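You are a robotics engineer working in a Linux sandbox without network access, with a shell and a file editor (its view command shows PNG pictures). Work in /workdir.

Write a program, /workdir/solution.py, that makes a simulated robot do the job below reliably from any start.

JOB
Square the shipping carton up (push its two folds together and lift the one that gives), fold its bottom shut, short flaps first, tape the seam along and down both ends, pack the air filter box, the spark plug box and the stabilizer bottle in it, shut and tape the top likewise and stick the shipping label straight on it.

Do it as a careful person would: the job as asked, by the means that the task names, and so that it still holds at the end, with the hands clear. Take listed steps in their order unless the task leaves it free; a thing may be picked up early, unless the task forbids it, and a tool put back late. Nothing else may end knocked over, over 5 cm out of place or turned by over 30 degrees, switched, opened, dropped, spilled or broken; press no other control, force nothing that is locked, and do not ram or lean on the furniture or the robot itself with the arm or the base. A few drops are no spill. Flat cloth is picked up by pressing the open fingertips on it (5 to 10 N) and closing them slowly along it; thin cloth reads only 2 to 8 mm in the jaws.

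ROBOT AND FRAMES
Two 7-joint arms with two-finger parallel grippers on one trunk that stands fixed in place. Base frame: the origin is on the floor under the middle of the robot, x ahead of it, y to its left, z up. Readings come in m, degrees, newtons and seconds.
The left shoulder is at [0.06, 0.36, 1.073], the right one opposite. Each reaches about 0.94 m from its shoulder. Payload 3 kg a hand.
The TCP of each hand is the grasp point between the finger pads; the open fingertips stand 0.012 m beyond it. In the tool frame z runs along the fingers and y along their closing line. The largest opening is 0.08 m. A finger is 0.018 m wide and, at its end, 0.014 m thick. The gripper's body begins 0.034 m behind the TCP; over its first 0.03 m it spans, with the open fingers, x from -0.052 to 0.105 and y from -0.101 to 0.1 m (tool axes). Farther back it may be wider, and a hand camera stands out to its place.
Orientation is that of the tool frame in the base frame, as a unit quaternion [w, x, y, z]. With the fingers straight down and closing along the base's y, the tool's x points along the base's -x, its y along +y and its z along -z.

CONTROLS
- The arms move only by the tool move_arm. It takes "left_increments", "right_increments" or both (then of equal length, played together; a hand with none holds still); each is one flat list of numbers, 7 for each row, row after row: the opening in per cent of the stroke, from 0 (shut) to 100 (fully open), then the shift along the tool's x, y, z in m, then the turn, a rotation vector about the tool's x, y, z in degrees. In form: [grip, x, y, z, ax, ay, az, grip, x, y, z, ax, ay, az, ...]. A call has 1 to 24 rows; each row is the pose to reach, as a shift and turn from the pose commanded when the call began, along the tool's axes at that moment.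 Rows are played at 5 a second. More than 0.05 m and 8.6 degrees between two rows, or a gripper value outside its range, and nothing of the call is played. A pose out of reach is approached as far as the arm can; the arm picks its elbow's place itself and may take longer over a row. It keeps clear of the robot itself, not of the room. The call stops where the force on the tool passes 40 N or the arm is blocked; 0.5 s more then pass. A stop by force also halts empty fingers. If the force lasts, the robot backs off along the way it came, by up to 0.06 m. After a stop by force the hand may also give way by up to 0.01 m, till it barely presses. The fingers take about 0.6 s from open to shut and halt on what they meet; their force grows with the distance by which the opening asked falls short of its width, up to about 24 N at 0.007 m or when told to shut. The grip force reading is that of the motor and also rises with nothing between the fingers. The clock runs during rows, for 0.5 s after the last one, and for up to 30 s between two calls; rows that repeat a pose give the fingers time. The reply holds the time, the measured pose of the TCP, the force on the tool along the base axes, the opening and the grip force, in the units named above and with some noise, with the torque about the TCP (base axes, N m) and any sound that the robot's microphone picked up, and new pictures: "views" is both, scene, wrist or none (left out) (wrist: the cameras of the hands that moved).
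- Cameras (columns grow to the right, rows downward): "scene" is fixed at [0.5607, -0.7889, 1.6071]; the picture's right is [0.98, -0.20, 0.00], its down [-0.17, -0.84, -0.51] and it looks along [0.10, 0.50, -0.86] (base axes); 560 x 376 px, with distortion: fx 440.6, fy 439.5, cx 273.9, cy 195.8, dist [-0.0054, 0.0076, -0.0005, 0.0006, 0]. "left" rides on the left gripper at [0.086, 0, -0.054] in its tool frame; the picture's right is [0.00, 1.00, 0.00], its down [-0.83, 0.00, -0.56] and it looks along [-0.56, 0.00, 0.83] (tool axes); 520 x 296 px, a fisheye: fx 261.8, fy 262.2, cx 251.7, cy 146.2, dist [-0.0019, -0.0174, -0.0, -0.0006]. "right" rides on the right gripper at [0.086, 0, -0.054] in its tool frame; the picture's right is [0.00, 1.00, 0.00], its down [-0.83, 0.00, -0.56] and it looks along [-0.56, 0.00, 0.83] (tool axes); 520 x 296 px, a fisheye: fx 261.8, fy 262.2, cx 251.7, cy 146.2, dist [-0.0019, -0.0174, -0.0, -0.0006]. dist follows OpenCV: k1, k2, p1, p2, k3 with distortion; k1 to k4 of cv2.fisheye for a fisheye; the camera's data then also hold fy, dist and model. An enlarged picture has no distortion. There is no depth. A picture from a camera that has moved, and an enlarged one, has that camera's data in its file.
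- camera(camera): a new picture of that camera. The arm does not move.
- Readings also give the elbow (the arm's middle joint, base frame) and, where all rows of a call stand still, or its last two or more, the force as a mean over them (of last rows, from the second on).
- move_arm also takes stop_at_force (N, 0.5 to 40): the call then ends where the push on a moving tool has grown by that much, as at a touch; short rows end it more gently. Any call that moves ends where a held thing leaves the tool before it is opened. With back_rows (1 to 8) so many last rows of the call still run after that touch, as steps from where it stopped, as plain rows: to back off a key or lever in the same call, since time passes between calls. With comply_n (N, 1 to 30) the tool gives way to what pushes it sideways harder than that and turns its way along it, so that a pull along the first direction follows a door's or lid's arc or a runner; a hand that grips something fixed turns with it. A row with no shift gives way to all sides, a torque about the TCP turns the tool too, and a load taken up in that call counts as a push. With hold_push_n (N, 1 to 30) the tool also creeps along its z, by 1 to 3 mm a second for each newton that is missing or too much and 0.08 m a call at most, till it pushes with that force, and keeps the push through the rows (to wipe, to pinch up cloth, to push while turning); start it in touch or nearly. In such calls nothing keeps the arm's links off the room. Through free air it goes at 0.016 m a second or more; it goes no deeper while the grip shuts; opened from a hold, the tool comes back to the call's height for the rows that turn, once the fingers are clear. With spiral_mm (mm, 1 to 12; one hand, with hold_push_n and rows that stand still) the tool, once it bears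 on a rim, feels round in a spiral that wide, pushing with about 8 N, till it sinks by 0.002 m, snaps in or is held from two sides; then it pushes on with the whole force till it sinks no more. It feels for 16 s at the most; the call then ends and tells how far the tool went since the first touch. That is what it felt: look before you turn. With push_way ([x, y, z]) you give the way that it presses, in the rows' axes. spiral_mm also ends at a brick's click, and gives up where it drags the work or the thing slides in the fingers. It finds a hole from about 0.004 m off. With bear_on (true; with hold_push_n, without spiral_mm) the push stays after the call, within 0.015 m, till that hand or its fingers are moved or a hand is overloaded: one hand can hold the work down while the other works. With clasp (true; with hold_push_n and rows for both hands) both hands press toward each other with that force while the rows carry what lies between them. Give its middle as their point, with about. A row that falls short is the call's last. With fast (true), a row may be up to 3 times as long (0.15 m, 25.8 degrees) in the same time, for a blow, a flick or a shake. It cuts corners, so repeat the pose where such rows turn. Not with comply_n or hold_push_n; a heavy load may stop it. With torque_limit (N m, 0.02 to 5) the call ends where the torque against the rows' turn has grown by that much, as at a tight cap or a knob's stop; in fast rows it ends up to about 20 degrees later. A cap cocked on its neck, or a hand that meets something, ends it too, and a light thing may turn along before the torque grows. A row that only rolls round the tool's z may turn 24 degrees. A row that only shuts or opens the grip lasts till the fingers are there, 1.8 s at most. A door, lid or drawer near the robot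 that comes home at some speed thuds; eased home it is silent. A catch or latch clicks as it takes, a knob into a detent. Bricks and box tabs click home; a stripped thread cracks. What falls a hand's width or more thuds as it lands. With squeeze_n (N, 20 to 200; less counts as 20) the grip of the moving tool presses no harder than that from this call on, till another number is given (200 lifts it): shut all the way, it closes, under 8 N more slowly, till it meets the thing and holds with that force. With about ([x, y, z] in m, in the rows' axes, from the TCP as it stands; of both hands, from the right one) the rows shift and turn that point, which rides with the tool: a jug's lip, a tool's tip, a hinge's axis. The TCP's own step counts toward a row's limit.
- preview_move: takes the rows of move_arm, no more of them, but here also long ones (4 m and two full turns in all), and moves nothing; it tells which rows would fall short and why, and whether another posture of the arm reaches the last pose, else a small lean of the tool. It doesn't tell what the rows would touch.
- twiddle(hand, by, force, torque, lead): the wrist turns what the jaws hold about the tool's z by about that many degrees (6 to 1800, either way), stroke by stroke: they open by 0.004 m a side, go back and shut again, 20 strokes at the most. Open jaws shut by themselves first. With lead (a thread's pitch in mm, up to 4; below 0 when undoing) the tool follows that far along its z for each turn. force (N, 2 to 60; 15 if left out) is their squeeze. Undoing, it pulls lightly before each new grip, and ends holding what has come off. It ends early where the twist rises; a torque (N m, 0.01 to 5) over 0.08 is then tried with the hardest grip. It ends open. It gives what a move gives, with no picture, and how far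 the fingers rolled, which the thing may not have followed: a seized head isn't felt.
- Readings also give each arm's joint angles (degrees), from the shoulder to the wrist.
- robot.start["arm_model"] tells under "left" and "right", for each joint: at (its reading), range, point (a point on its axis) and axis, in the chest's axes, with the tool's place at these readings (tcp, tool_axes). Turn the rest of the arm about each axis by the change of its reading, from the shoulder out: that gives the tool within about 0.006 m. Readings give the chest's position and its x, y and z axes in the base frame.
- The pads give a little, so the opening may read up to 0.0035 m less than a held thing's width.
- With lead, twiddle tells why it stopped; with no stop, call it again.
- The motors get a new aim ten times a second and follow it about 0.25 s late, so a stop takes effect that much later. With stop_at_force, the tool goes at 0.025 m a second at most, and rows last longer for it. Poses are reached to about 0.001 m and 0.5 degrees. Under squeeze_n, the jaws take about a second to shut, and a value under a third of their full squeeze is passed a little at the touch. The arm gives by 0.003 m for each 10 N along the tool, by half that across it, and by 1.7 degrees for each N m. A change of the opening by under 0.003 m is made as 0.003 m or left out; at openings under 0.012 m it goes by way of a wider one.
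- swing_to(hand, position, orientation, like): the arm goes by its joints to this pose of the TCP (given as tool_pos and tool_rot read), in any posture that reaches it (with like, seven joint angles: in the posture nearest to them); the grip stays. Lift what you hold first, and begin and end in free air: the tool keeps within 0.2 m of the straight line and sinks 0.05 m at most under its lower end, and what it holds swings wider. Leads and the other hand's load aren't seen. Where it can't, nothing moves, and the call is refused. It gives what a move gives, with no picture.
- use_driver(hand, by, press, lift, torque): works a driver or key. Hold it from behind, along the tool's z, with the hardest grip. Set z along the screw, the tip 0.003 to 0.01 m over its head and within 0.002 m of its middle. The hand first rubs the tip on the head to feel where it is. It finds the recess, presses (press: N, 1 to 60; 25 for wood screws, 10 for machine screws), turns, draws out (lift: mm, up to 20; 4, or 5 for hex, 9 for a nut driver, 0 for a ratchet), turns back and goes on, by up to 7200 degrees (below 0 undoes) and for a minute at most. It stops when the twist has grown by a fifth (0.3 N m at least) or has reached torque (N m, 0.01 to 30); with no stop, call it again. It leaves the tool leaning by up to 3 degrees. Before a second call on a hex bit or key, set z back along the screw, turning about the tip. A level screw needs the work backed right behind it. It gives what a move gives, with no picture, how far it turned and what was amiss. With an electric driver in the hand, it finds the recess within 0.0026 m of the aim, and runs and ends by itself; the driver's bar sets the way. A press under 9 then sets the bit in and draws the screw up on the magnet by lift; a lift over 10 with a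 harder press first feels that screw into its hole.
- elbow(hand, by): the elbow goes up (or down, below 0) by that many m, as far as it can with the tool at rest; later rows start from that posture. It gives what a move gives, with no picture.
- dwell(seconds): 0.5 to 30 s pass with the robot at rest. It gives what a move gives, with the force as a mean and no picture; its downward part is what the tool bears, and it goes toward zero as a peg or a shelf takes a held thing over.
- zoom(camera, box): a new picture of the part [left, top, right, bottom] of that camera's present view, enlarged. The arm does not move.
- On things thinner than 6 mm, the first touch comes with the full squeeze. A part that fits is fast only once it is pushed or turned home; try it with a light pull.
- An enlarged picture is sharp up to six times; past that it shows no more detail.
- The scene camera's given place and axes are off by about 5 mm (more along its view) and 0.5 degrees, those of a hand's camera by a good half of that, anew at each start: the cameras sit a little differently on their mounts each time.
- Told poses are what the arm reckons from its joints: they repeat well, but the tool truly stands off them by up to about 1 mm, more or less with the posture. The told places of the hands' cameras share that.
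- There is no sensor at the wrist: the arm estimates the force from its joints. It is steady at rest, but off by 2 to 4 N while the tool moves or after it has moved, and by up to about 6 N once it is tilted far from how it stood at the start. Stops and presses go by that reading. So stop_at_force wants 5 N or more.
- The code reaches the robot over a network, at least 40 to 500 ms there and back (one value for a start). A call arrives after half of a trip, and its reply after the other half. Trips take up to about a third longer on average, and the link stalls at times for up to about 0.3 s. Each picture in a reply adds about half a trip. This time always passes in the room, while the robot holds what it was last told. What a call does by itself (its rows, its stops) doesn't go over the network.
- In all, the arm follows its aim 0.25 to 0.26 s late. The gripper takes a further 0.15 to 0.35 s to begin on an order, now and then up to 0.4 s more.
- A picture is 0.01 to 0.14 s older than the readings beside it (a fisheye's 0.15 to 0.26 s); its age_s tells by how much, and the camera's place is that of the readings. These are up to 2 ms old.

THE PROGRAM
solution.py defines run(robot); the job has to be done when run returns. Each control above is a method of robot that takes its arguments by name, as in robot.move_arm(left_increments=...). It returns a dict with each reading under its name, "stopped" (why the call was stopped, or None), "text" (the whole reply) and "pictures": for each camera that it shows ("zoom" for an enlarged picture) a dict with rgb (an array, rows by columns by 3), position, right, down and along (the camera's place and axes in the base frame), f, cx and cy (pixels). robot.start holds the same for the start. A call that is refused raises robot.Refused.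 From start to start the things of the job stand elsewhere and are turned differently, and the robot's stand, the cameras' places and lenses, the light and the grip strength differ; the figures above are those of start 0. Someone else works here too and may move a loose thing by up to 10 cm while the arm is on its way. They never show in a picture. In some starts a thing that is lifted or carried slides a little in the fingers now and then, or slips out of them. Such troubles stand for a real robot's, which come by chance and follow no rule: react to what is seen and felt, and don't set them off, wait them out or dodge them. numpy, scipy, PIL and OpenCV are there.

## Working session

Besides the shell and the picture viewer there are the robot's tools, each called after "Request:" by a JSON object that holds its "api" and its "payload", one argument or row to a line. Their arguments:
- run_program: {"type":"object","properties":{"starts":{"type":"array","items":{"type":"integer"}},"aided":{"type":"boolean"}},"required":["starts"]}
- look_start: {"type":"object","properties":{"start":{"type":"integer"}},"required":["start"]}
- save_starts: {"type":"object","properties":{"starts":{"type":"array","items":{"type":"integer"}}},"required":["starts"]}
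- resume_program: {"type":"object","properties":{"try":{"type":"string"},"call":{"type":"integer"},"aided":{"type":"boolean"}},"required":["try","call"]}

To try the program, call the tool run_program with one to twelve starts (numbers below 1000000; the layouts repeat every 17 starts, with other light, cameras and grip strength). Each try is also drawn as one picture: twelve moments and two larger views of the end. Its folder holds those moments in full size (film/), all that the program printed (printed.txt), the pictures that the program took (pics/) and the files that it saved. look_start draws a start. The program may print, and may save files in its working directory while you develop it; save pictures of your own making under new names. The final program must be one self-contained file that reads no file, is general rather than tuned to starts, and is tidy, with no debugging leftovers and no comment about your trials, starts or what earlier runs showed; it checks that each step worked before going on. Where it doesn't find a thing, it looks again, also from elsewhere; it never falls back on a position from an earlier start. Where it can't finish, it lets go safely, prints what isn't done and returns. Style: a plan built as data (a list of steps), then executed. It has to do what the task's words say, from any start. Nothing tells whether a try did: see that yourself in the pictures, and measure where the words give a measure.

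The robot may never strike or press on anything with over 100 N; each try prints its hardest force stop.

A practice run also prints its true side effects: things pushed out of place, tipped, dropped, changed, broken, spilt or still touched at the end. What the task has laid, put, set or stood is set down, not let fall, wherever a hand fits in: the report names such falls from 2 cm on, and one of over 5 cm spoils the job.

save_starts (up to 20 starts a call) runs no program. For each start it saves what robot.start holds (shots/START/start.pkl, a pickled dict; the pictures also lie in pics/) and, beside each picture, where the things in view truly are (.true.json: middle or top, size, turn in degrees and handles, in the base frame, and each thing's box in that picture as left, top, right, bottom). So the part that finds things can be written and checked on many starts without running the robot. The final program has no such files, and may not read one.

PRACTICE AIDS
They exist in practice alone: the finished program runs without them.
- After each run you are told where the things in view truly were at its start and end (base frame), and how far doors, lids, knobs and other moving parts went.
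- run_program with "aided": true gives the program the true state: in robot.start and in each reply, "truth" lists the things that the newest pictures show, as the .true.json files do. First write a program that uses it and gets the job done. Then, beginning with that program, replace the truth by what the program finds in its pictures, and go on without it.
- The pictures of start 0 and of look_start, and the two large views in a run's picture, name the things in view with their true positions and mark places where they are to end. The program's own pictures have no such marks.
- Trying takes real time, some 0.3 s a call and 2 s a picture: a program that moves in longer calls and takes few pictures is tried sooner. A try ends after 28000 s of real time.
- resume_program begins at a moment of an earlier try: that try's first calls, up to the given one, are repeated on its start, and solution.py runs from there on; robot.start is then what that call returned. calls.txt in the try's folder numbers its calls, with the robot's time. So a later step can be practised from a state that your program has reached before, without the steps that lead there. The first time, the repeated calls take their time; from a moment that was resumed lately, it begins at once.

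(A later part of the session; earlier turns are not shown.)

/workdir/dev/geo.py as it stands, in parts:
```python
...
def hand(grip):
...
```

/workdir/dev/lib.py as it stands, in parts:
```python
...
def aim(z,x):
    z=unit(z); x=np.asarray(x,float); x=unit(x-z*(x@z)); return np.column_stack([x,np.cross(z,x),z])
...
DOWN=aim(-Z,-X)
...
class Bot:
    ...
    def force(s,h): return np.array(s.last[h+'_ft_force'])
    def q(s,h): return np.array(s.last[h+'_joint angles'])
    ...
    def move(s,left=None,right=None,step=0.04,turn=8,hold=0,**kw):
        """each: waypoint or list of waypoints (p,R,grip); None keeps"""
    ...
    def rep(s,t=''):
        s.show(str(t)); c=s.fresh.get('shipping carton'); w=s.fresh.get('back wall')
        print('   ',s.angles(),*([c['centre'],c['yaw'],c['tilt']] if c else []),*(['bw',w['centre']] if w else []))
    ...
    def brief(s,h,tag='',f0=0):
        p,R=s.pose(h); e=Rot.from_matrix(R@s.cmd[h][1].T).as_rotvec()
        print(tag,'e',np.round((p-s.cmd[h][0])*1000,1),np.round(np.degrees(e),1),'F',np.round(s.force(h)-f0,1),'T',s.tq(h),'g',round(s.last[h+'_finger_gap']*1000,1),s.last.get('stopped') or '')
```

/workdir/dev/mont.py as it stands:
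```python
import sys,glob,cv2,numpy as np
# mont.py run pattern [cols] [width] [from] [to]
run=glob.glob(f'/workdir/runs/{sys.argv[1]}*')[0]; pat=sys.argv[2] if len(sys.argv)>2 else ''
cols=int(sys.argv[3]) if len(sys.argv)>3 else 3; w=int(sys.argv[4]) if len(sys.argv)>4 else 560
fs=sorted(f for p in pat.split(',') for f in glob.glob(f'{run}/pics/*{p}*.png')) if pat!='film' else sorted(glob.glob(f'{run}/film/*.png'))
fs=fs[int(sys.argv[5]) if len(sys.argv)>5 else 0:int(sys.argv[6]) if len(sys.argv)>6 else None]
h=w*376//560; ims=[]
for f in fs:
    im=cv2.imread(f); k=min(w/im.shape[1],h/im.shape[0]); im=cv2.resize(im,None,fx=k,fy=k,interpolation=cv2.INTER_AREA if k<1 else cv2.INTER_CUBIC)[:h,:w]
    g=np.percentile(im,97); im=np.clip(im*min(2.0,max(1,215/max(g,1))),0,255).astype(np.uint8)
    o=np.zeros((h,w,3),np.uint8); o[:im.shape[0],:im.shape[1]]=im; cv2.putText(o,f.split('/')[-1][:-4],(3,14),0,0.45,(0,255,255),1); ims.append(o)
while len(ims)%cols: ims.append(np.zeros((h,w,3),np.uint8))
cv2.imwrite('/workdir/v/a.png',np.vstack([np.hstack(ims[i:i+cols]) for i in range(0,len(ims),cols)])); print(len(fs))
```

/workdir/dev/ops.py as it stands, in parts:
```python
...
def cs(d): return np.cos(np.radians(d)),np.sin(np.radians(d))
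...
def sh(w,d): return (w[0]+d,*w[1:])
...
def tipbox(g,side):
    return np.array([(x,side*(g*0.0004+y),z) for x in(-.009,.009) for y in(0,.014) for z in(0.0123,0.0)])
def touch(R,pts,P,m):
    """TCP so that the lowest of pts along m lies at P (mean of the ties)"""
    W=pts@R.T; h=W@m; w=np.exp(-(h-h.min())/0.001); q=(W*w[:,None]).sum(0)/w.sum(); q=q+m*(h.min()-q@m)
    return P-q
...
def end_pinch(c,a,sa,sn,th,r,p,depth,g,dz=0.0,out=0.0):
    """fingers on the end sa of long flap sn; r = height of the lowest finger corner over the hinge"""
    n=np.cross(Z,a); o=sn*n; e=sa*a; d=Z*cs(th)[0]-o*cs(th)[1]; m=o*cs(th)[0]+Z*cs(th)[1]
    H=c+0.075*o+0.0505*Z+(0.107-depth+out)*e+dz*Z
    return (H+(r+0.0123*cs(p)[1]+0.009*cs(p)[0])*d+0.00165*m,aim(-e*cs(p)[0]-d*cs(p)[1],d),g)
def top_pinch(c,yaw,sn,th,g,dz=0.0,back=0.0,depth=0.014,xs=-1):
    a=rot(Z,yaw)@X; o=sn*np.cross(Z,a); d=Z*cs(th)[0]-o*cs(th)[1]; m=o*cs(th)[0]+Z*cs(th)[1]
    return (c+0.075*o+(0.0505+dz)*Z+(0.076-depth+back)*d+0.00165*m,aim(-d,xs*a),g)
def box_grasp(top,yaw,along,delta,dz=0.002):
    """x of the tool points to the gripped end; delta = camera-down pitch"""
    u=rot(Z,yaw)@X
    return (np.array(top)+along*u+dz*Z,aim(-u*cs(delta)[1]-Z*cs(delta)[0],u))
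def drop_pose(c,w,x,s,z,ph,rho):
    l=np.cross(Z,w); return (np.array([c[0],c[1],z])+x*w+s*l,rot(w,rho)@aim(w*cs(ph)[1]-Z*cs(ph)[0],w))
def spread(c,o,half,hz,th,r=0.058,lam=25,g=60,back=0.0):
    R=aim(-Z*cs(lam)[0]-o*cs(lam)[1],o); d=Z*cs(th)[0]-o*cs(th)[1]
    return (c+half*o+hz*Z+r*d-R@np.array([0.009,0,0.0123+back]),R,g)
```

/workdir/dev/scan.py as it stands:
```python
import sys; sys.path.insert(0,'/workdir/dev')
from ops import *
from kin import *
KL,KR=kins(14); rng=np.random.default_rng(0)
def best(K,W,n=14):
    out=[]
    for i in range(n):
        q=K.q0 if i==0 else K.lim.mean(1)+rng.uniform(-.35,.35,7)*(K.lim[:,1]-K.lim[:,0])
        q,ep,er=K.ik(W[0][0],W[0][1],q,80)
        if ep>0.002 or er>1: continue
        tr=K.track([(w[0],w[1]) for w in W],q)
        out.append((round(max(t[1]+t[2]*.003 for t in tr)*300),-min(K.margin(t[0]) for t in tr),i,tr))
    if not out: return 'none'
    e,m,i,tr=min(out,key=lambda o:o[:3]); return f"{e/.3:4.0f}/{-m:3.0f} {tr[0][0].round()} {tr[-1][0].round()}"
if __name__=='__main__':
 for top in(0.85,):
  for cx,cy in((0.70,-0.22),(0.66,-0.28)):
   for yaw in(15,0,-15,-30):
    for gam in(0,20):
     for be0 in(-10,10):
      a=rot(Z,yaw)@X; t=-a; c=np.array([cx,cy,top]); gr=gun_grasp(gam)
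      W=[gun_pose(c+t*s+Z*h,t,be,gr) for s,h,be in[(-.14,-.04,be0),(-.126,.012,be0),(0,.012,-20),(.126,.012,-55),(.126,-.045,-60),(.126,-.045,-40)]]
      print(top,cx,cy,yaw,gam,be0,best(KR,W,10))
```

```bash
cd /workdir
cat > /tmp/t1.py <<'E'
import sys; sys.path.insert(0,'/workdir/dev')
from scan import *
from geo import *
a=-Y
for cy in(-0.25,-0.29):
 c=np.array([0.66,cy,0.7922])
 for p in(30,50,70):
  for h,K,sa in(('L',KL,-1),('R',KR,1)):
    for sn in(-1,1):
        W=[end_pinch(c,a,sa,sn,th,.045,p,0.013,0) for th in(0,-30,-70)]
        H=np.vstack(list(hand(4).values()))@W[-1][1].T+W[-1][0]
        print(cy,p,h,sn,best(K,W,4),H[H[:,2].argmin()].round(3))
E
python3 /tmp/t1.py
```

```text
-0.25 30 L -1    0/ 12 [17. 41. 28. 99. 81. 30. 53.] [  -8.   58.   54.  110.  152.   36. -100.] [ 0.488 -0.102  0.768]
-0.25 30 L 1  153/  1 [20. 62. 19. 61. 58. 43. 76.] [ 25.  87. -13.  23.  92.  87. 118.] [ 0.832 -0.102  0.768]
-0.25 30 R -1    0/ 33 [-10.  23.  -5. 121.  62.  75.  35.] [-19.  24.  -2. 141.  95.  79. -57.] [ 0.488 -0.398  0.768]
-0.25 30 R 1   90/  4 [  9.  48. -29.  85.  77.  92.  45.] [ -8.  85. -25.  28.  86. 124. 115.] [ 0.832 -0.398  0.768]
-0.25 50 L -1   20/  1 [ -20.   87.   80.   97.  -76.   41. -200.] [  87.   44.  -38.  112. -163.   39.  -57.] [ 0.47  -0.108  0.774]
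-0.25 50 L 1  207/  1 [-120.  -81.  110.   53.  111.   76.   92.] [-150.  -87.  139.   24.  109.  103.  118.] [ 0.85  -0.108  0.774]
-0.25 50 R -1    0/ 23 [ -6.  16.  -3. 127.  50.  57.  46.] [-15.  16.  -1. 151. 119.  68. -65.] [ 0.47  -0.392  0.774]
-0.25 50 R 1  167/  7 [-6. 38. -2. 92. 46. 66. 57.] [ -8.  77.   9.  33.  28. 128. 112.] [ 0.85  -0.392  0.774]
-0.25 70 L -1    0/ 13 [ -12.   84.   84.   88.  -79.   65. -196.] [  23.   40.   31.  113. -142.   56. -119.] [ 0.456 -0.119  0.779]
-0.25 70 L 1 none [ 0.864 -0.119  0.779]
-0.25 70 R -1    0/ 15 [ -1.  12.  -1. 131.  31.  43.  64.] [-22.  12.  14. 155. 149.  58. -78.] [ 0.456 -0.381  0.779]
-0.25 70 R 1  167/ 12 [ 45.  59. -66.  91.  74.  81.  52.] [ -8.  76.  13.  31.  10. 131. 107.] [ 0.864 -0.381  0.779]
-0.29 30 L -1    0/  9 [20. 45. 29. 93. 78. 27. 57.] [  -2.   61.   54.  104.  155.   34. -103.] [ 0.488 -0.142  0.768]
-0.29 30 L 1  163/  3 [ 56.  79. -57.  50. 123.  70.  82.] [ 29.  84. -18.  30.  99.  84. 116.] [ 0.832 -0.142  0.768]
-0.29 30 R -1    0/ 36 [-12.  25.  -8. 119.  59.  79.  34.] [-23.  25.  -4. 138.  90.  82. -56.] [ 0.488 -0.438  0.768]
-0.29 30 R 1  107/  1 [  3.  49. -26.  82.  73.  93.  45.] [-13.  89. -30.  19.  92. 128. 118.] [ 0.832 -0.438  0.768]
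-0.29 50 L -1   47/  1 [ 92.  74. -75.  91. 115.  75.  85.] [118.  98. -76. 101. 163.  25.  20.] [ 0.47  -0.148  0.774]
-0.29 50 L 1  240/  4 [ 47.  78. -42.  33.  82.  64. 101.] [ 33.  79. -39.  33. 107. 100. 115.] [ 0.85  -0.148  0.774]
-0.29 50 R -1    0/ 25 [ -8.  17.  -6. 124.  48.  61.  44.] [-19.  17.  -3. 149. 113.  70. -63.] [ 0.47  -0.432  0.774]
-0.29 50 R 1  143/  2 [ 120.  -67. -113.   91.  -22.   60.   92.] [ 154.  -81. -146.   34.   10.  123.  117.] [ 0.85  -0.432  0.774]
-0.29 70 L -1    0/ 13 [  -5.   84.   84.   80.  -78.   65. -196.] [  23.   46.   35.  107. -140.   57. -125.] [ 0.456 -0.159  0.779]
-0.29 70 L 1 none [ 0.864 -0.159  0.779]
-0.29 70 R -1    0/ 19 [ -4.  12.  -3. 130.  30.  45.  60.] [-15.  12.   1. 155. 142.  60. -74.] [ 0.456 -0.421  0.779]
-0.29 70 R 1  170/ 14 [-3. 35. -4. 94. 27. 56. 68.] [-11.  76.  13.  32.   7. 132. 105.] [ 0.864 -0.421  0.779]
```

```bash
cd /workdir; cat > solution.py <<'E'
import sys,time; sys.path.insert(0,'/workdir/dev')
from ops import *
def do_spread(b,c,half,hz,mx):
    def W(*L): return {h:[spread(c,o,half,hz,t,back=k) for t,k in L] for h,o in(('left',Y),('right',-Y))}
    w=W((14,0.05)); b.move(left=[sh(w['left'][0],0.06*Y+0.05*Z),w['left'][0]],right=[sh(w['right'][0],-0.06*Y+0.05*Z),w['right'][0]],hold=1)
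    b.move(**W((14,0)),step=0.015,hold=1,views='wrist'); b.rep('in')
    b.move(**W(*[(t,0) for t in np.linspace(0,mx,8)]),step=0.01,hold=5,views='wrist'); b.rep(mx)
    b.move(**W(*[(u,0) for u in np.linspace(mx,-15,6)],(-15,0.05)),step=0.015,hold=2,views='wrist'); b.rep('free')
def run(robot):
    b=Bot(robot); b.grip={'left':50,'right':100}
    c=np.array([0.660,-0.249,0.7922]); w=-X
    b.move(left=(b.cmd['left'][0]+[0,0.05,0.06],None))
    do_spread(b,c,0.11,0.0445,-80)
    b.move(left=[(b.cmd['left'][0]+[0,0.1,0.08],None,100),(np.array([0.55,0.4,1.05]),DOWN)],right=(b.cmd['right'][0]+0.08*Z,None))
    for x,s,ph,rho in((0.04,0,0,0),(0.04,0,15,0),(0.03,0,15,0),(0.036,0.036,12,20)):
        p,R=drop_pose(c,w,x,s,0.86,ph,rho)
        b.move(right=[(p+0.1*Z,R,70),(p,R,70)],hold=2); f0=b.force('right')
        b.move(right=(p-0.09*Z,R,70),step=0.005,stop_at_force=6,views='both'); b.brief('right',str((x,s,ph,rho)),f0); b.rep('')
        b.move(right=(p+0.1*Z,R,70),step=0.02)
E
```

```text
(no output)
```

Request:
{"api": "resume_program", "payload": {
  "try": "046_start14",
  "call": 148,
  "aided": true
}}

```text
start 14: the program ran to its end; ended at 369 s after 18 calls; force stops 0; side effects: none; picture: runs/053_start14/film.png
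truly, at the start (base frame, m): shipping carton middle [0.665, -0.193, 0.742], turned -93.0 degrees; air filter box middle [0.626, 0.103, 0.756], turned 55.0 degrees; shipping carton inside top [0.62, -0.191, 0.818], turned -93.0 degrees; spark plug box middle [0.751, 0.049, 0.753], turned 20.0 degrees; stabilizer bottle middle [0.834, 0.151, 0.779], turned 73.0 degrees; shipping label middle [0.865, 0.033, 0.815], turned -108.0 degrees; shipping carton back bottom flap middle [0.568, -0.338, 0.751], turned to 0.0 degrees (shut 90.0, open 0.0); shipping carton front bottom flap middle [0.576, -0.189, 0.742], turned to 0.0 degrees (shut 90.0, open 0.0); shipping carton left bottom flap middle [0.581, -0.154, 0.748], turned to 0.0 degrees (shut 90.0, open 0.0); shipping carton back wall middle [0.657, -0.343, 0.751], turned to 178.0 degrees (shut 90.0, open 0.0); shipping carton right bottom flap middle [0.571, -0.374, 0.744], turned to -0.0 degrees (shut 90.0, open 0.0); shipping carton left wall middle [0.666, -0.158, 0.748], turned to 2.0 degrees (shut 90.0, open 0.0); shipping carton right wall middle [0.655, -0.378, 0.744], turned to 2.0 degrees (shut 90.0, open 0.0); shipping carton back top flap middle [0.746, -0.347, 0.751], turned to 0.0 degrees (shut 90.0, open 0.0); shipping carton front top flap middle [0.753, -0.198, 0.742], turned to 0.0 degrees (shut 90.0, open 0.0); shipping carton left top flap middle [0.751, -0.162, 0.748], turned to 0.0 degrees (shut 90.0, open 0.0)
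truly, at the end (base frame, m): shipping carton middle [0.738, -0.25, 0.792], turned -90.0 degrees; air filter box middle [0.626, 0.103, 0.756], turned 55.0 degrees; shipping carton inside top [0.661, -0.25, 0.748], turned -90.0 degrees; stabilizer bottle middle [0.834, 0.151, 0.779], turned 73.0 degrees; shipping carton back top flap middle [0.584, -0.25, 0.881], turned to 0.7 degrees (shut 90.0, open 0.0); shipping carton front top flap middle [0.737, -0.25, 0.881], turned to 0.8 degrees (shut 90.0, open 0.0); shipping carton right top flap middle [0.661, -0.388, 0.867], turned to -43.0 degrees (shut 90.0, open 0.0); shipping carton back wall middle [0.584, -0.25, 0.792], turned to 90.1 degrees (shut 90.0, open 0.0); shipping carton right wall middle [0.661, -0.362, 0.792], turned to 89.9 degrees (shut 90.0, open 0.0); shipping carton left top flap middle [0.661, -0.112, 0.867], turned to -42.6 degrees (shut 90.0, open 0.0); shipping carton right bottom flap middle [0.661, -0.324, 0.746], turned to 89.9 degrees (shut 90.0, open 0.0); shipping carton back bottom flap middle [0.622, -0.25, 0.742], turned to 90.2 degrees (shut 90.0, open 0.0); shipping carton left wall middle [0.661, -0.138, 0.792], turned to 89.9 degrees (shut 90.0, open 0.0); shipping carton front bottom flap middle [0.699, -0.25, 0.742], turned to 90.2 degrees (shut 90.0, open 0.0); shipping carton left bottom flap middle [0.661, -0.176, 0.746], turned to 89.9 degrees (shut 90.0, open 0.0); red tape gun middle [0.801, -0.509, 0.769], turned 1.0 degrees
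truly, parts that move: shipping carton back bottom flap turns from 90 (shut) to 0 (open) degrees: 0 at the start, 0 to 90.3 on the way, 90.2 at the end; shipping carton front bottom flap turns from 90 (shut) to 0 (open) degrees: 0 at the start, 0 to 90.2 on the way, 90.2 at the end; shipping carton left bottom flap turns from 90 (shut) to 0 (open) degrees: 0 at the start, 0 to 90 on the way, 89.9 at the end; shipping carton back wall turns from 90 (shut) to 0 (open) degrees: 178 at the start, 90.1 to 178 on the way, 90.1 at the end; shipping carton right bottom flap turns from 90 (shut) to 0 (open) degrees: -0 at the start, -0 to 90 on the way, 89.9 at the end; shipping carton left wall turns from 90 (shut) to 0 (open) degrees: 2 at the start, 2 to 89.9 on the way, 89.9 at the end; shipping carton right wall turns from 90 (shut) to 0 (open) degrees: 2 at the start, 2 to 89.9 on the way, 89.9 at the end; shipping carton back top flap turns from 90 (shut) to 0 (open) degrees: 0 at the start, 0 to 0.7 on the way, 0.7 at the end
now lies on the row's line, as far along as the tool got
 t=348.2 | l [0.551  0.3997 1.0496] e1/0 F[0.6 0.2 1.7] g80.0 | r [ 0.6214 -0.2506  0.8344] e0/0 F[ 0.8 -0.1  1.6] g55.9 STOP stopped in row 7 (right hand): the force on the tool changed by as much as was asked; the commanded pose now lies on the row's line, as far along as the tool got
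    bbf=90 btf=0 bw=90 fbf=90 ftf=1 ltf=-43 lw=90 rbf=90 rtf=-43 rw=90 [0.737, -0.25, 0.792] -90.0 90 bw [0.584, -0.25, 0.792]
(0.04, 0, 15, 0) e [0. 0. 0.] [0. 0. 0.] F [ 0.1 -0.1  1.9] T [-0.06  0.    0.12] g 55.9 stopped in row 8 (right hand): the force on the tool changed by as much as was asked; the commanded pose now lies on the row's line, as far along as the tool got
 t=354.6 | l [0.5509 0.3998 1.0496] e1/0 F[1.  0.6 1.3] g80.0 | r [ 0.621  -0.2496  0.8289] e0/0 F[ 1.3 -0.8  2.5] g55.9 STOP stopped in row 8 (right hand): the force on the tool changed by as much as was asked; the commanded pose now lies on the row's line, as far along as the tool got
    bbf=90 btf=0 bw=90 fbf=90 ftf=1 lbf=90 ltf=-43 lw=90 rbf=90 rtf=-43 rw=90 [0.738, -0.25, 0.792] -90.0 90 bw [0.584, -0.25, 0.792]
(0.03, 0, 15, 0) e [0. 0. 0.] [0. 0. 0.] F [-1.5  0.7  3.4] T [-0.02 -0.14  0.17] g 55.9 stopped in row 8 (right hand): the force on the tool changed by as much as was asked; the commanded pose now lies on the row's line, as far along as the tool got
 t=360.6 | l [0.5509 0.3997 1.0496] e1/0 F[ 0.5 -0.2  0.7] g80.0 | r [ 0.6293 -0.2494  0.8301] e0/0 F[-0.1  0.2  4. ] g55.9 STOP stopped in row 8 (right hand): the force on the tool changed by as much as was asked; the commanded pose now lies on the row's line, as far along as the tool got
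    bbf=90 btf=0 bw=90 fbf=90 ftf=1 lbf=90 ltf=-43 lw=90 rbf=90 rtf=-43 rw=90 [0.738, -0.25, 0.792] -90.0 90 bw [0.584, -0.25, 0.792]
(0.036, 0.036, 12, 20) e [0. 0. 0.] [0. 0. 0.] F [ 0.1 -0.6  1.8] T [-0.06 -0.15  0.22] g 55.9 stopped in row 7 (right hand): the force on the tool changed by as much as was asked; the commanded pose now lies on the row's line, as far along as the tool got
 t=366.6 | l [0.551  0.3997 1.0496] e1/0 F[0.  0.7 0.9] g80.0 | r [ 0.624  -0.2839  0.8372] e0/0 F[ 0.9 -0.4  1.6] g55.9 STOP stopped in row 7 (right hand): the force on the tool changed by as much as was asked; the commanded pose now lies on the row's line, as far along as the tool got
    bbf=90 btf=1 bw=90 fbf=90 ftf=1 lbf=90 ltf=-43 lw=90 rbf=90 rtf=-43 rw=90 [0.738, -0.25, 0.792] -90.0 90 bw [0.584, -0.25, 0.792]
```

```bash
cd /workdir; cat runs/053_start14/printed.txt | cut -c1-200 | head -32; python3 dev/mont.py 053 scene 2 700
```

```text
in t=330.6 | l [ 0.6603 -0.1567  0.9077] e1/0 F[0.4 1.4 0. ] g48.4 | r [ 0.6609 -0.3439  0.908 ] e2/0 F[0.3 0.3 1.2] g48.0
    btf=-0 bw=90 ftf=1 ltf=0 lw=90 rtf=0 rw=90 [0.737, -0.249, 0.792] -90.0 90 bw [0.584, -0.249, 0.792]
-80 t=335.4 | l [ 0.6605 -0.0851  0.8637] e2/0 F[ 1.5 -0.6  4.2] g48.4 | r [ 0.6611 -0.4151  0.8635] e3/0 F[1.6 3.5 3.2] g47.9
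    btf=-0 bw=90 ftf=1 lbf=90 ltf=-82 lw=90 rbf=90 rtf=-83 rw=90 [0.737, -0.25, 0.792] -90.0 90 bw [0.584, -0.25, 0.792]
free t=338.4 | l [ 0.6604 -0.106   0.9531] e0/0 F[ 0.7  1.7 -0.2] g48.4 | r [ 0.6609 -0.3943  0.9532] e2/0 F[-0.6  0.8  1.6] g48.0
    bbf=90 btf=-0 bw=90 fbf=90 ftf=1 lbf=90 ltf=-43 lw=90 rbf=90 rtf=-43 rw=90 [0.737, -0.25, 0.792] -90.0 90 bw [0.584, -0.25, 0.792]
(0.04, 0, 0, 0) e [0. 0. 0.] [0. 0. 0.] F [ 0.2 -0.9  0.9] T [-0.02  0.02  0.13] g 55.9 stopped in row 7 (right hand): the force on the tool changed by as much as was asked; the commanded pose now lie
 t=348.2 | l [0.551  0.3997 1.0496] e1/0 F[0.6 0.2 1.7] g80.0 | r [ 0.6214 -0.2506  0.8344] e0/0 F[ 0.8 -0.1  1.6] g55.9 STOP stopped in row 7 (right hand): the force on the tool changed by as much as
    bbf=90 btf=0 bw=90 fbf=90 ftf=1 ltf=-43 lw=90 rbf=90 rtf=-43 rw=90 [0.737, -0.25, 0.792] -90.0 90 bw [0.584, -0.25, 0.792]
(0.04, 0, 15, 0) e [0. 0. 0.] [0. 0. 0.] F [ 0.1 -0.1  1.9] T [-0.06  0.    0.12] g 55.9 stopped in row 8 (right hand): the force on the tool changed by as much as was asked; the commanded pose now li
 t=354.6 | l [0.5509 0.3998 1.0496] e1/0 F[1.  0.6 1.3] g80.0 | r [ 0.621  -0.2496  0.8289] e0/0 F[ 1.3 -0.8  2.5] g55.9 STOP stopped in row 8 (right hand): the force on the tool changed by as much as
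    bbf=90 btf=0 bw=90 fbf=90 ftf=1 lbf=90 ltf=-43 lw=90 rbf=90 rtf=-43 rw=90 [0.738, -0.25, 0.792] -90.0 90 bw [0.584, -0.25, 0.792]
(0.03, 0, 15, 0) e [0. 0. 0.] [0. 0. 0.] F [-1.5  0.7  3.4] T [-0.02 -0.14  0.17] g 55.9 stopped in row 8 (right hand): the force on the tool changed by as much as was asked; the commanded pose now li
 t=360.6 | l [0.5509 0.3997 1.0496] e1/0 F[ 0.5 -0.2  0.7] g80.0 | r [ 0.6293 -0.2494  0.8301] e0/0 F[-0.1  0.2  4. ] g55.9 STOP stopped in row 8 (right hand): the force on the tool changed by as much
    bbf=90 btf=0 bw=90 fbf=90 ftf=1 lbf=90 ltf=-43 lw=90 rbf=90 rtf=-43 rw=90 [0.738, -0.25, 0.792] -90.0 90 bw [0.584, -0.25, 0.792]
(0.036, 0.036, 12, 20) e [0. 0. 0.] [0. 0. 0.] F [ 0.1 -0.6  1.8] T [-0.06 -0.15  0.22] g 55.9 stopped in row 7 (right hand): the force on the tool changed by as much as was asked; the commanded pose 
 t=366.6 | l [0.551  0.3997 1.0496] e1/0 F[0.  0.7 0.9] g80.0 | r [ 0.624  -0.2839  0.8372] e0/0 F[ 0.9 -0.4  1.6] g55.9 STOP stopped in row 7 (right hand): the force on the tool changed by as much as
    bbf=90 btf=1 bw=90 fbf=90 ftf=1 lbf=90 ltf=-43 lw=90 rbf=90 rtf=-43 rw=90 [0.738, -0.25, 0.792] -90.0 90 bw [0.584, -0.25, 0.792]
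5
```

```bash
cd /workdir
cat >> dev/ops.py <<'E'
def do_spread(b,c,half,hz,mx):
    def W(*L): return {h:[spread(c,o,half,hz,t,back=k) for t,k in L] for h,o in(('left',Y),('right',-Y))}
    w=W((14,0.05)); b.move(left=[sh(w['left'][0],0.06*Y+0.05*Z),w['left'][0]],right=[sh(w['right'][0],-0.06*Y+0.05*Z),w['right'][0]],hold=1)
    b.move(**W((14,0)),step=0.015,hold=1)
    b.move(**W(*[(t,0) for t in np.linspace(0,mx,8)]),step=0.01,hold=10)
    b.move(**W(*[(u,0) for u in np.linspace(mx,-15,6)],(-15,0.08)),step=0.015,hold=2,views='wrist'); b.rep('spread')
def do_turn(b,c0,y0,c1,y1,sn,th):
    P=lambda f,g,dz=0,back=0: top_pinch(c0+(c1-c0)*f,y0+(y1-y0)*f,sn,th,g,dz,back)
    b.move(right=P(0,50,back=0.06))
    b.move(right=[P(0,50)]*2+[P(0,0)]*5+[P(0,0,0.002)],step=0.02)
    b.move(right=[P(f,0,0.002) for f in np.linspace(0,1,11)]+[P(1,0)],turn=5,hold=1)
    b.move(right=[P(1,40)]*3+[P(1,40,back=0.06)],hold=1,views='wrist'); b.rep('turned')
def push(c,o,half,hz,th,r,lam,g=60):
    d=Z*cs(th)[0]-o*cs(th)[1]; m=o*cs(th)[0]+Z*cs(th)[1]; R=aim(-(Z*cs(lam)[0]+o*cs(lam)[1]),-o)
    return (touch(R,np.vstack([tipbox(g,1),tipbox(g,-1)]),c+half*o+hz*Z+r*d+0.0033*m,m),R,g)
E
cat > solution.py <<'E'
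import sys,time; sys.path.insert(0,'/workdir/dev')
from ops import *
def run(robot):
    b=Bot(robot); b.grip={'left':100,'right':70}
    c0=np.array([0.661,-0.250,0.7922]); c=np.array([0.67,-0.26,0.7922])
    b.move(right=(np.array([0.6,-0.25,1.02]),None))
    do_turn(b,c0,-90,c,0,-1,0); b.move(right=(b.cmd['right'][0]+0.05*Z-0.05*Y,None))
    do_spread(b,c,0.075,0.0505,-88)
    def up(p,R,g=None,z=1.0): return (np.array([p[0],p[1],z]),R,g)
    def pick(h,p,R,g):
        b.move(**{h:[up(*b.cmd[h],z=0.98),up(p,R,g,0.95),(p+0.05*Z,R,g)]},hold=1,views='wrist')
        b.move(**{h:(p,R,g)},step=0.015,hold=1); b.move(**{h:(p,R,0)},hold=4); b.brief(h,'gripped'); print(b.q(h))
        b.move(**{h:[(p+0.03*Z,R,0),up(p,R,0,0.96)]},step=0.03)
    def pack(p,R,g):
        b.move(right=[up(p,R,0,0.98),(p+0.03*Z,R,0)],hold=1,views='wrist'); b.brief('right','over'); print(b.q('right'))
        b.move(right=(p-0.012*Z,R,0),step=0.005,stop_at_force=5,views='both'); b.brief('right','down'); print(b.cmd['right'][0]-p)
        p=b.cmd['right'][0]
        b.move(right=(p,R,g),hold=6,views='wrist'); b.move(right=up(p,R,g,0.98),step=0.02,views='both')
        b.rep('packed'); print([(k,v['centre'],v['yaw'],v['tilt']) for k,v in b.fresh.items() if k[:3] in('air','spa','sta')])
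    b.move(left=[(b.cmd['left'][0]+[0,0.1,0.05],None,100),(np.array([0.55,0.4,1.0]),DOWN)])
    b.move(right=[(np.array([0.62,-0.2,1.03]),aim(-Z,-X+Y))])
    pick('right',*box_grasp([0.626,0.103,0.772],55,0.0,-18),95)
    pack(*drop_pose(c,Y,0.003,-0.038,0.797,18,-22),82)
    pick('right',*box_grasp([0.751,0.049,0.766],20,0.0,-18),70)
    pack(*drop_pose(c,Y,0.003,0.04,0.797,18,20),50)
    b.move(right=(np.array([0.55,-0.35,1.05]),aim(-Z,Y),100))
    R=aim(-Z*cs(20)[0]+X*cs(20)[1],-X); pick('left',np.array([0.834,0.151,0.812]),R,80)
    b.move(left=[(np.array([0.62,0.12,0.95]),R,0),(np.array([0.62,0.12,0.83]),R,0)]); b.move(left=(np.array([0.62,0.12,0.8115]),R,0),step=0.008,hold=1); b.move(left=(None,None,80),hold=4)
    b.move(left=[(np.array([0.62,0.12,0.95]),R,80),(np.array([0.55,0.45,1.0]),DOWN)],views='both')
    pick('right',np.array([0.62,0.12,0.818]),aim(-Z*cs(15)[0]+Y*cs(15)[1],Y),70)
    pack(*drop_pose(c,Y,0.0,0.003,0.824,15,0),60)
    def W(ths): return {h:[push(c,o,0.075,0.0505,t,0.058,np.interp(t,[-60,15],[75,45])) for t in ths] for h,o in(('left',Y),('right',-Y))}
    w=W([-62]); b.move(right=(b.cmd['right'][0]+[0,-0.15,0.03],None))
    b.move(left=[sh(w['left'][0],0.05*Y+0.1*Z),sh(w['left'][0],0.04*Y),w['left'][0]],right=[sh(w['right'][0],-0.05*Y+0.1*Z),sh(w['right'][0],-0.04*Y),w['right'][0]],hold=1,views='both'); b.rep('under'); print(b.q('left'),b.q('right'))
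    b.move(**W(np.linspace(-55,14,8)),step=0.01,hold=3,views='wrist'); b.rep('raised')
    b.move(left=sh(W([14])['left'][0],0.08*Y+0.06*Z),right=sh(W([14])['right'][0],-0.08*Y+0.06*Z),step=0.02,hold=2,views='wrist'); b.rep('free')
E
```

```text
(no output)
```

```bash
cd /workdir; tail -1 runs/053_start14/calls.txt
```

```text
166 368.7 s move_arm
```

Request:
{"api": "resume_program", "payload": {
  "try": "053_start14",
  "call": 166,
  "aided": true
}}

```text
start 14: the program ran to its end; ended at 495 s after 50 calls; force stops 2, the hardest at 149 N; side effects: none; picture: runs/054_start14/film.png
truly, at the start (base frame, m): shipping carton middle [0.665, -0.193, 0.742], turned -93.0 degrees; air filter box middle [0.626, 0.103, 0.756], turned 55.0 degrees; shipping carton inside top [0.62, -0.191, 0.818], turned -93.0 degrees; spark plug box middle [0.751, 0.049, 0.753], turned 20.0 degrees; stabilizer bottle middle [0.834, 0.151, 0.779], turned 73.0 degrees; shipping label middle [0.865, 0.033, 0.815], turned -108.0 degrees; shipping carton back bottom flap middle [0.568, -0.338, 0.751], turned to 0.0 degrees (shut 90.0, open 0.0); shipping carton front bottom flap middle [0.576, -0.189, 0.742], turned to 0.0 degrees (shut 90.0, open 0.0); shipping carton left bottom flap middle [0.581, -0.154, 0.748], turned to 0.0 degrees (shut 90.0, open 0.0); shipping carton back wall middle [0.657, -0.343, 0.751], turned to 178.0 degrees (shut 90.0, open 0.0); shipping carton right bottom flap middle [0.571, -0.374, 0.744], turned to -0.0 degrees (shut 90.0, open 0.0); shipping carton left wall middle [0.666, -0.158, 0.748], turned to 2.0 degrees (shut 90.0, open 0.0); shipping carton right wall middle [0.655, -0.378, 0.744], turned to 2.0 degrees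 (shut 90.0, open 0.0); shipping carton back top flap middle [0.746, -0.347, 0.751], turned to 0.0 degrees (shut 90.0, open 0.0); shipping carton front top flap middle [0.753, -0.198, 0.742], turned to 0.0 degrees (shut 90.0, open 0.0); shipping carton left top flap middle [0.751, -0.162, 0.748], turned to 0.0 degrees (shut 90.0, open 0.0)
truly, at the end (base frame, m): shipping carton middle [0.686, -0.174, 0.792], turned 0.0 degrees; air filter box middle [0.626, 0.103, 0.756], turned 56.0 degrees; shipping carton inside top [0.686, -0.25, 0.748], turned 0.0 degrees; spark plug box middle [0.751, 0.049, 0.753], turned 20.0 degrees; stabilizer bottle middle [0.688, -0.258, 0.783], turned 75.0 degrees; shipping label middle [0.865, 0.033, 0.815], turned -108.0 degrees; shipping carton front top flap middle [0.687, -0.151, 0.874], turned to -36.3 degrees (shut 90.0, open 0.0); shipping carton back top flap middle [0.686, -0.35, 0.874], turned to -36.7 degrees (shut 90.0, open 0.0); shipping carton back wall middle [0.686, -0.327, 0.792], turned to 90.2 degrees (shut 90.0, open 0.0); shipping carton left top flap middle [0.549, -0.25, 0.867], turned to -42.1 degrees (shut 90.0, open 0.0); shipping carton right top flap middle [0.824, -0.251, 0.867], turned to -42.6 degrees (shut 90.0, open 0.0); shipping carton left wall middle [0.574, -0.25, 0.792], turned to 89.8 degrees (shut 90.0, open 0.0); shipping carton front bottom flap middle [0.686, -0.212, 0.742], turned to 90.2 degrees (shut 90.0, open 0.0); shipping carton back bottom flap middle [0.686, -0.289, 0.742], turned to 90.2 degrees (shut 90.0, open 0.0); shipping carton right wall middle [0.798, -0.251, 0.792], turned to 89.8 degrees (shut 90.0, open 0.0); red tape gun middle [0.801, -0.509, 0.769], turned 1.0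 degrees
truly, parts that move: shipping carton back bottom flap turns from 90 (shut) to 0 (open) degrees: 0 at the start, 0 to 90.3 on the way, 90.2 at the end; shipping carton front bottom flap turns from 90 (shut) to 0 (open) degrees: 0 at the start, 0 to 90.2 on the way, 90.2 at the end; shipping carton left bottom flap turns from 90 (shut) to 0 (open) degrees: 0 at the start, 0 to 90 on the way, 89.9 at the end; shipping carton back wall turns from 90 (shut) to 0 (open) degrees: 178 at the start, 90.1 to 178 on the way, 90.2 at the end; shipping carton right bottom flap turns from 90 (shut) to 0 (open) degrees: -0 at the start, -0 to 90 on the way, 89.9 at the end; shipping carton left wall turns from 90 (shut) to 0 (open) degrees: 2 at the start, 2 to 89.9 on the way, 89.8 at the end; shipping carton right wall turns from 90 (shut) to 0 (open) degrees: 2 at the start, 2 to 89.9 on the way, 89.8 at the end; shipping carton back top flap turns from 90 (shut) to 0 (open) degrees: 0 at the start, -87.4 to 0.7 on the way, -36.7 at the end
90.   65.4 118.7]
  resync right [-0.0166 -0.1075 -0.0025] 25.9 clock: 432.5
over e [ 0.2  0.4 -1.1] [0.1 0.  0. ] F [ 0.8 -0.5  1.5] T [ 0.07 -0.11  0.33] g 0.0 
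[ 59.5  69.2 -71.6 100.2  75.8  95.7  58.7]
down e [ 0.  -0.1 -0.2] [-0.1  0.2 -0. ] F [ 1.6 -0.1  4.7] T [-0.11  0.03  0.2 ] g 0.0 
[ 0.     0.    -0.012]
packed t=442.9 | l [0.5502 0.4001 1.0002] e0/0 F[ 1.6 -0.3  0.2] g80.0 | r [ 0.63   -0.2566  0.9795] e1/0 F[ 0.8  0.4 -0.9] g40.0
    bbf=90 btf=-47 bw=90 fbf=90 ftf=-47 lbf=90 ltf=-43 lw=90 rbf=90 rtf=-43 rw=90 [0.664, -0.18, 0.792] 2.0 90 bw [0.669, -0.333, 0.792]
[('air filter box', [0.626, 0.103, 0.756], 55.0, 0), ('spark plug box', [0.751, 0.049, 0.753], 20.0, 0)]
gripped e [ 0.1 -0.9  4.4] [-0.1 -0.1  0.1] F [-1.6  0.1  5.7] T [-0.05 -0.25  0.03] g 25.0 
[ -6.5  62.9  31.7  71.8 -51.3  38.5  42.6]
gripped e [0.1 0.4 0.8] [ 0.2  0.1 -0.2] F [ 0.4 -0.1  3.6] T [-0.01 -0.02  0.17] g 39.4 
[ 84.8  80.1 -72.7  82.3  93.2  73.6  91.6]
over e [-0.2 -0.1 -0.6] [ 0.1  0.  -0.2] F [0.3 0.3 0. ] T [-0.05 -0.13  0.26] g 39.4 
[ 68.   70.4 -77.3 108.2  86.9  81.6  51.8]
down e [ 0.9  0.2 -0.2] [ 0.   0.1 -0.3] F [0.6 0.6 1.1] T [-0.16  0.07  0.19] g 39.4 
[ 0.     0.    -0.012]
packed t=482.4 | l [0.5498 0.4503 0.9991] e1/0 F[ 0.5  0.4 -0.2] g63.6 | r [ 0.667  -0.2601  0.98  ] e0/0 F[0.8 0.7 1. ] g47.5
    bbf=90 btf=-47 bw=90 fbf=90 ftf=-47 ltf=-43 lw=90 rbf=90 rtf=-43 rw=90 [0.664, -0.18, 0.792] 2.0 90 bw [0.669, -0.333, 0.792]
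[('air filter box', [0.626, 0.103, 0.756], 56.0, 0), ('spark plug box', [0.751, 0.049, 0.753], 20.0, 0), ('stabilizer bottle', [0.668, -0.26, 0.783], 73.0, 0)]
under t=488.3 | l [ 0.6697 -0.1181  0.8591] e2/0 F[-0.8  2.5  0.6] g47.5 | r [ 0.6706 -0.4013  0.8606] e1/0 F[0.9 0.5 1.7] g47.5
    bbf=90 btf=-47 bw=90 fbf=90 ftf=-47 lbf=90 ltf=-43 lw=90 rbf=90 rtf=-43 rw=90 [0.664, -0.18, 0.792] 2.0 90 bw [0.669, -0.333, 0.792]
[-11.4  72.8  58.   87.2  48.3  27.2  53.5] [ 15.8  63.8 -51.6  90.8  97.7 120.8  32.7]
raised t=492.6 | l [ 0.6753 -0.1675  0.9003] e14/1 F[-0.8 29.4 -1.6] g47.7 | r [ 0.6707 -0.3535  0.9039] e14/1 F[  0.2 -26.7   1.8] g47.4
    bbf=90 btf=-35 bw=90 fbf=90 ftf=-33 lbf=90 ltf=-42 lw=90 rbf=90 rtf=-43 rw=90 [0.697, -0.185, 0.847] -1.0 89 bw [0.695, -0.339, 0.851]
free t=494.6 | l [ 0.6694 -0.1003  0.9612] e1/0 F[0.2 2.6 0.4] g47.5 | r [ 0.6705 -0.4193  0.9614] e1/0 F[0.7 0.9 2. ] g47.5
    bbf=90 btf=-37 bw=90 fbf=90 ftf=-36 ltf=-42 lw=90 rtf=-43 rw=90 [0.686, -0.174, 0.792] 0.0 90 bw [0.686, -0.327, 0.792]
```

```bash
cd /workdir; cat runs/054_start14/printed.txt | cut -c1-260 | head -32; python3 dev/mont.py 054 film 4 420
```

```text
turned t=382.9 | l [0.5508 0.3998 1.0496] e0/0 F[ 0.6 -0.3  0.9] g80.0 | r [ 0.6699 -0.3359  0.9654] e1/0 F[0.  0.4 0.8] g32.4
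    bbf=90 btf=-0 bw=90 ftf=1 lbf=90 ltf=-42 lw=90 rbf=90 rtf=-43 rw=90 [0.67, -0.183, 0.792] 0.0 90 bw [0.67, -0.336, 0.792]
spread t=399.1 | l [ 0.67   -0.1392  0.9862] e0/0 F[0.6 1.6 0. ] g48.0 | r [ 0.6703 -0.3807  0.987 ] e1/0 F[0.4 1.  1.1] g48.4
    bbf=90 btf=-47 bw=90 fbf=90 ftf=-47 lbf=90 ltf=-42 lw=90 rbf=90 rtf=-43 rw=90 [0.67, -0.183, 0.792] 0.0 90 bw [0.67, -0.336, 0.792]
  resync right [-0.0002 -0.0184  0.1285] 4.6 clock: 411.2
  resync right [-0.0013 -0.0111  0.1194] 3.5 clock: 413.6
  resync right [-0.0012 -0.0095  0.1054] 3.0 clock: 415.1
gripped e [0. 0. 0.] [0. 0. 0.] F [0.4 0.  0.6] T [ 0.1  -0.14  0.29] g 0.0 
[ 91.2  72.4 -74.1  93.4  88.7  64.2 118.9]
  resync right [-0.0008 -0.0089 -0.0885] 3.0 clock: 415.9
over e [ 0.2  0.  -1.3] [ 0.4 -0.3 -0.2] F [-0.1  0.4  1.8] T [ 0.1  -0.09  0.29] g 0.0 
[ 69.4  72.9 -72.1 111.9 111.   65.   36.1]
down e [ 0.3  0.1 -0.9] [ 0.4 -0.3 -0.2] F [-0.5  1.   1. ] T [-0.1   0.07  0.2 ] g 0.0 
[ 0.     0.    -0.012]
packed t=427.2 | l [0.5502 0.4    1.0003] e0/0 F[-0.3 -0.9  0.9] g80.0 | r [ 0.7071 -0.2572  0.9789] e1/1 F[0.4 0.4 0. ] g65.3
    bbf=90 btf=-47 bw=90 fbf=90 ftf=-47 ltf=-42 lw=90 rbf=90 rtf=-43 rw=90 [0.67, -0.183, 0.792] 0.0 90 bw [0.67, -0.336, 0.792]
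[('air filter box', [0.626, 0.103, 0.756], 55.0, 0), ('spark plug box', [0.751, 0.049, 0.753], 20.0, 0), ('stabilizer bottle', [0.834, 0.151, 0.779], 73.0, 0)]
  resync right [-0.0165 -0.1083  0.1423] 25.8 clock: 429.4
  resync right [-0.0159 -0.1084  0.1914] 25.9 clock: 430.2
  resync right [-0.0158 -0.1084  0.1904] 25.9 clock: 431.7
gripped e [0. 0. 0.] [0. 0. 0.] F [0.  1.3 1.3] T [-0.08  0.09  0.17] g 0.0 
[ 80.7  74.7 -84.   93.8  90.   65.4 118.7]
  resync right [-0.0166 -0.1075 -0.0025] 25.9 clock: 432.5
over e [ 0.2  0.4 -1.1] [0.1 0.  0. ] F [ 0.8 -0.5  1.5] T [ 0.07 -0.11  0.33] g 0.0 
[ 59.5  69.2 -71.6 100.2  75.8  95.7  58.7]
down e [ 0.  -0.1 -0.2] [-0.1  0.2 -0. ] F [ 1.6 -0.1  4.7] T [-0.11  0.03  0.2 ] g 0.0 
[ 0.     0.    -0.012]
packed t=442.9 | l [0.5502 0.4001 1.0002] e0/0 F[ 1.6 -0.3  0.2] g80.0 | r [ 0.63   -0.2566  0.9795] e1/0 F[ 0.8  0.4 -0.9] g40.0
    bbf=90 btf=-47 bw=90 fbf=90 ftf=-47 lbf=90 ltf=-43 lw=90 rbf=90 rtf=-43 rw=90 [0.664, -0.18, 0.792] 2.0 90 bw [0.669, -0.333, 0.792]
[('air filter box', [0.626, 0.103, 0.756], 55.0, 0), ('spark plug box', [0.751, 0.049, 0.753], 20.0, 0)]
gripped e [ 0.1 -0.9  4.4] [-0.1 -0.1  0.1] F [-1.6  0.1  5.7] T [-0.05 -0.25  0.03] g 25.0 
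[ -6.5  62.9  31.7  71.8 -51.3  38.5  42.6]
12
```

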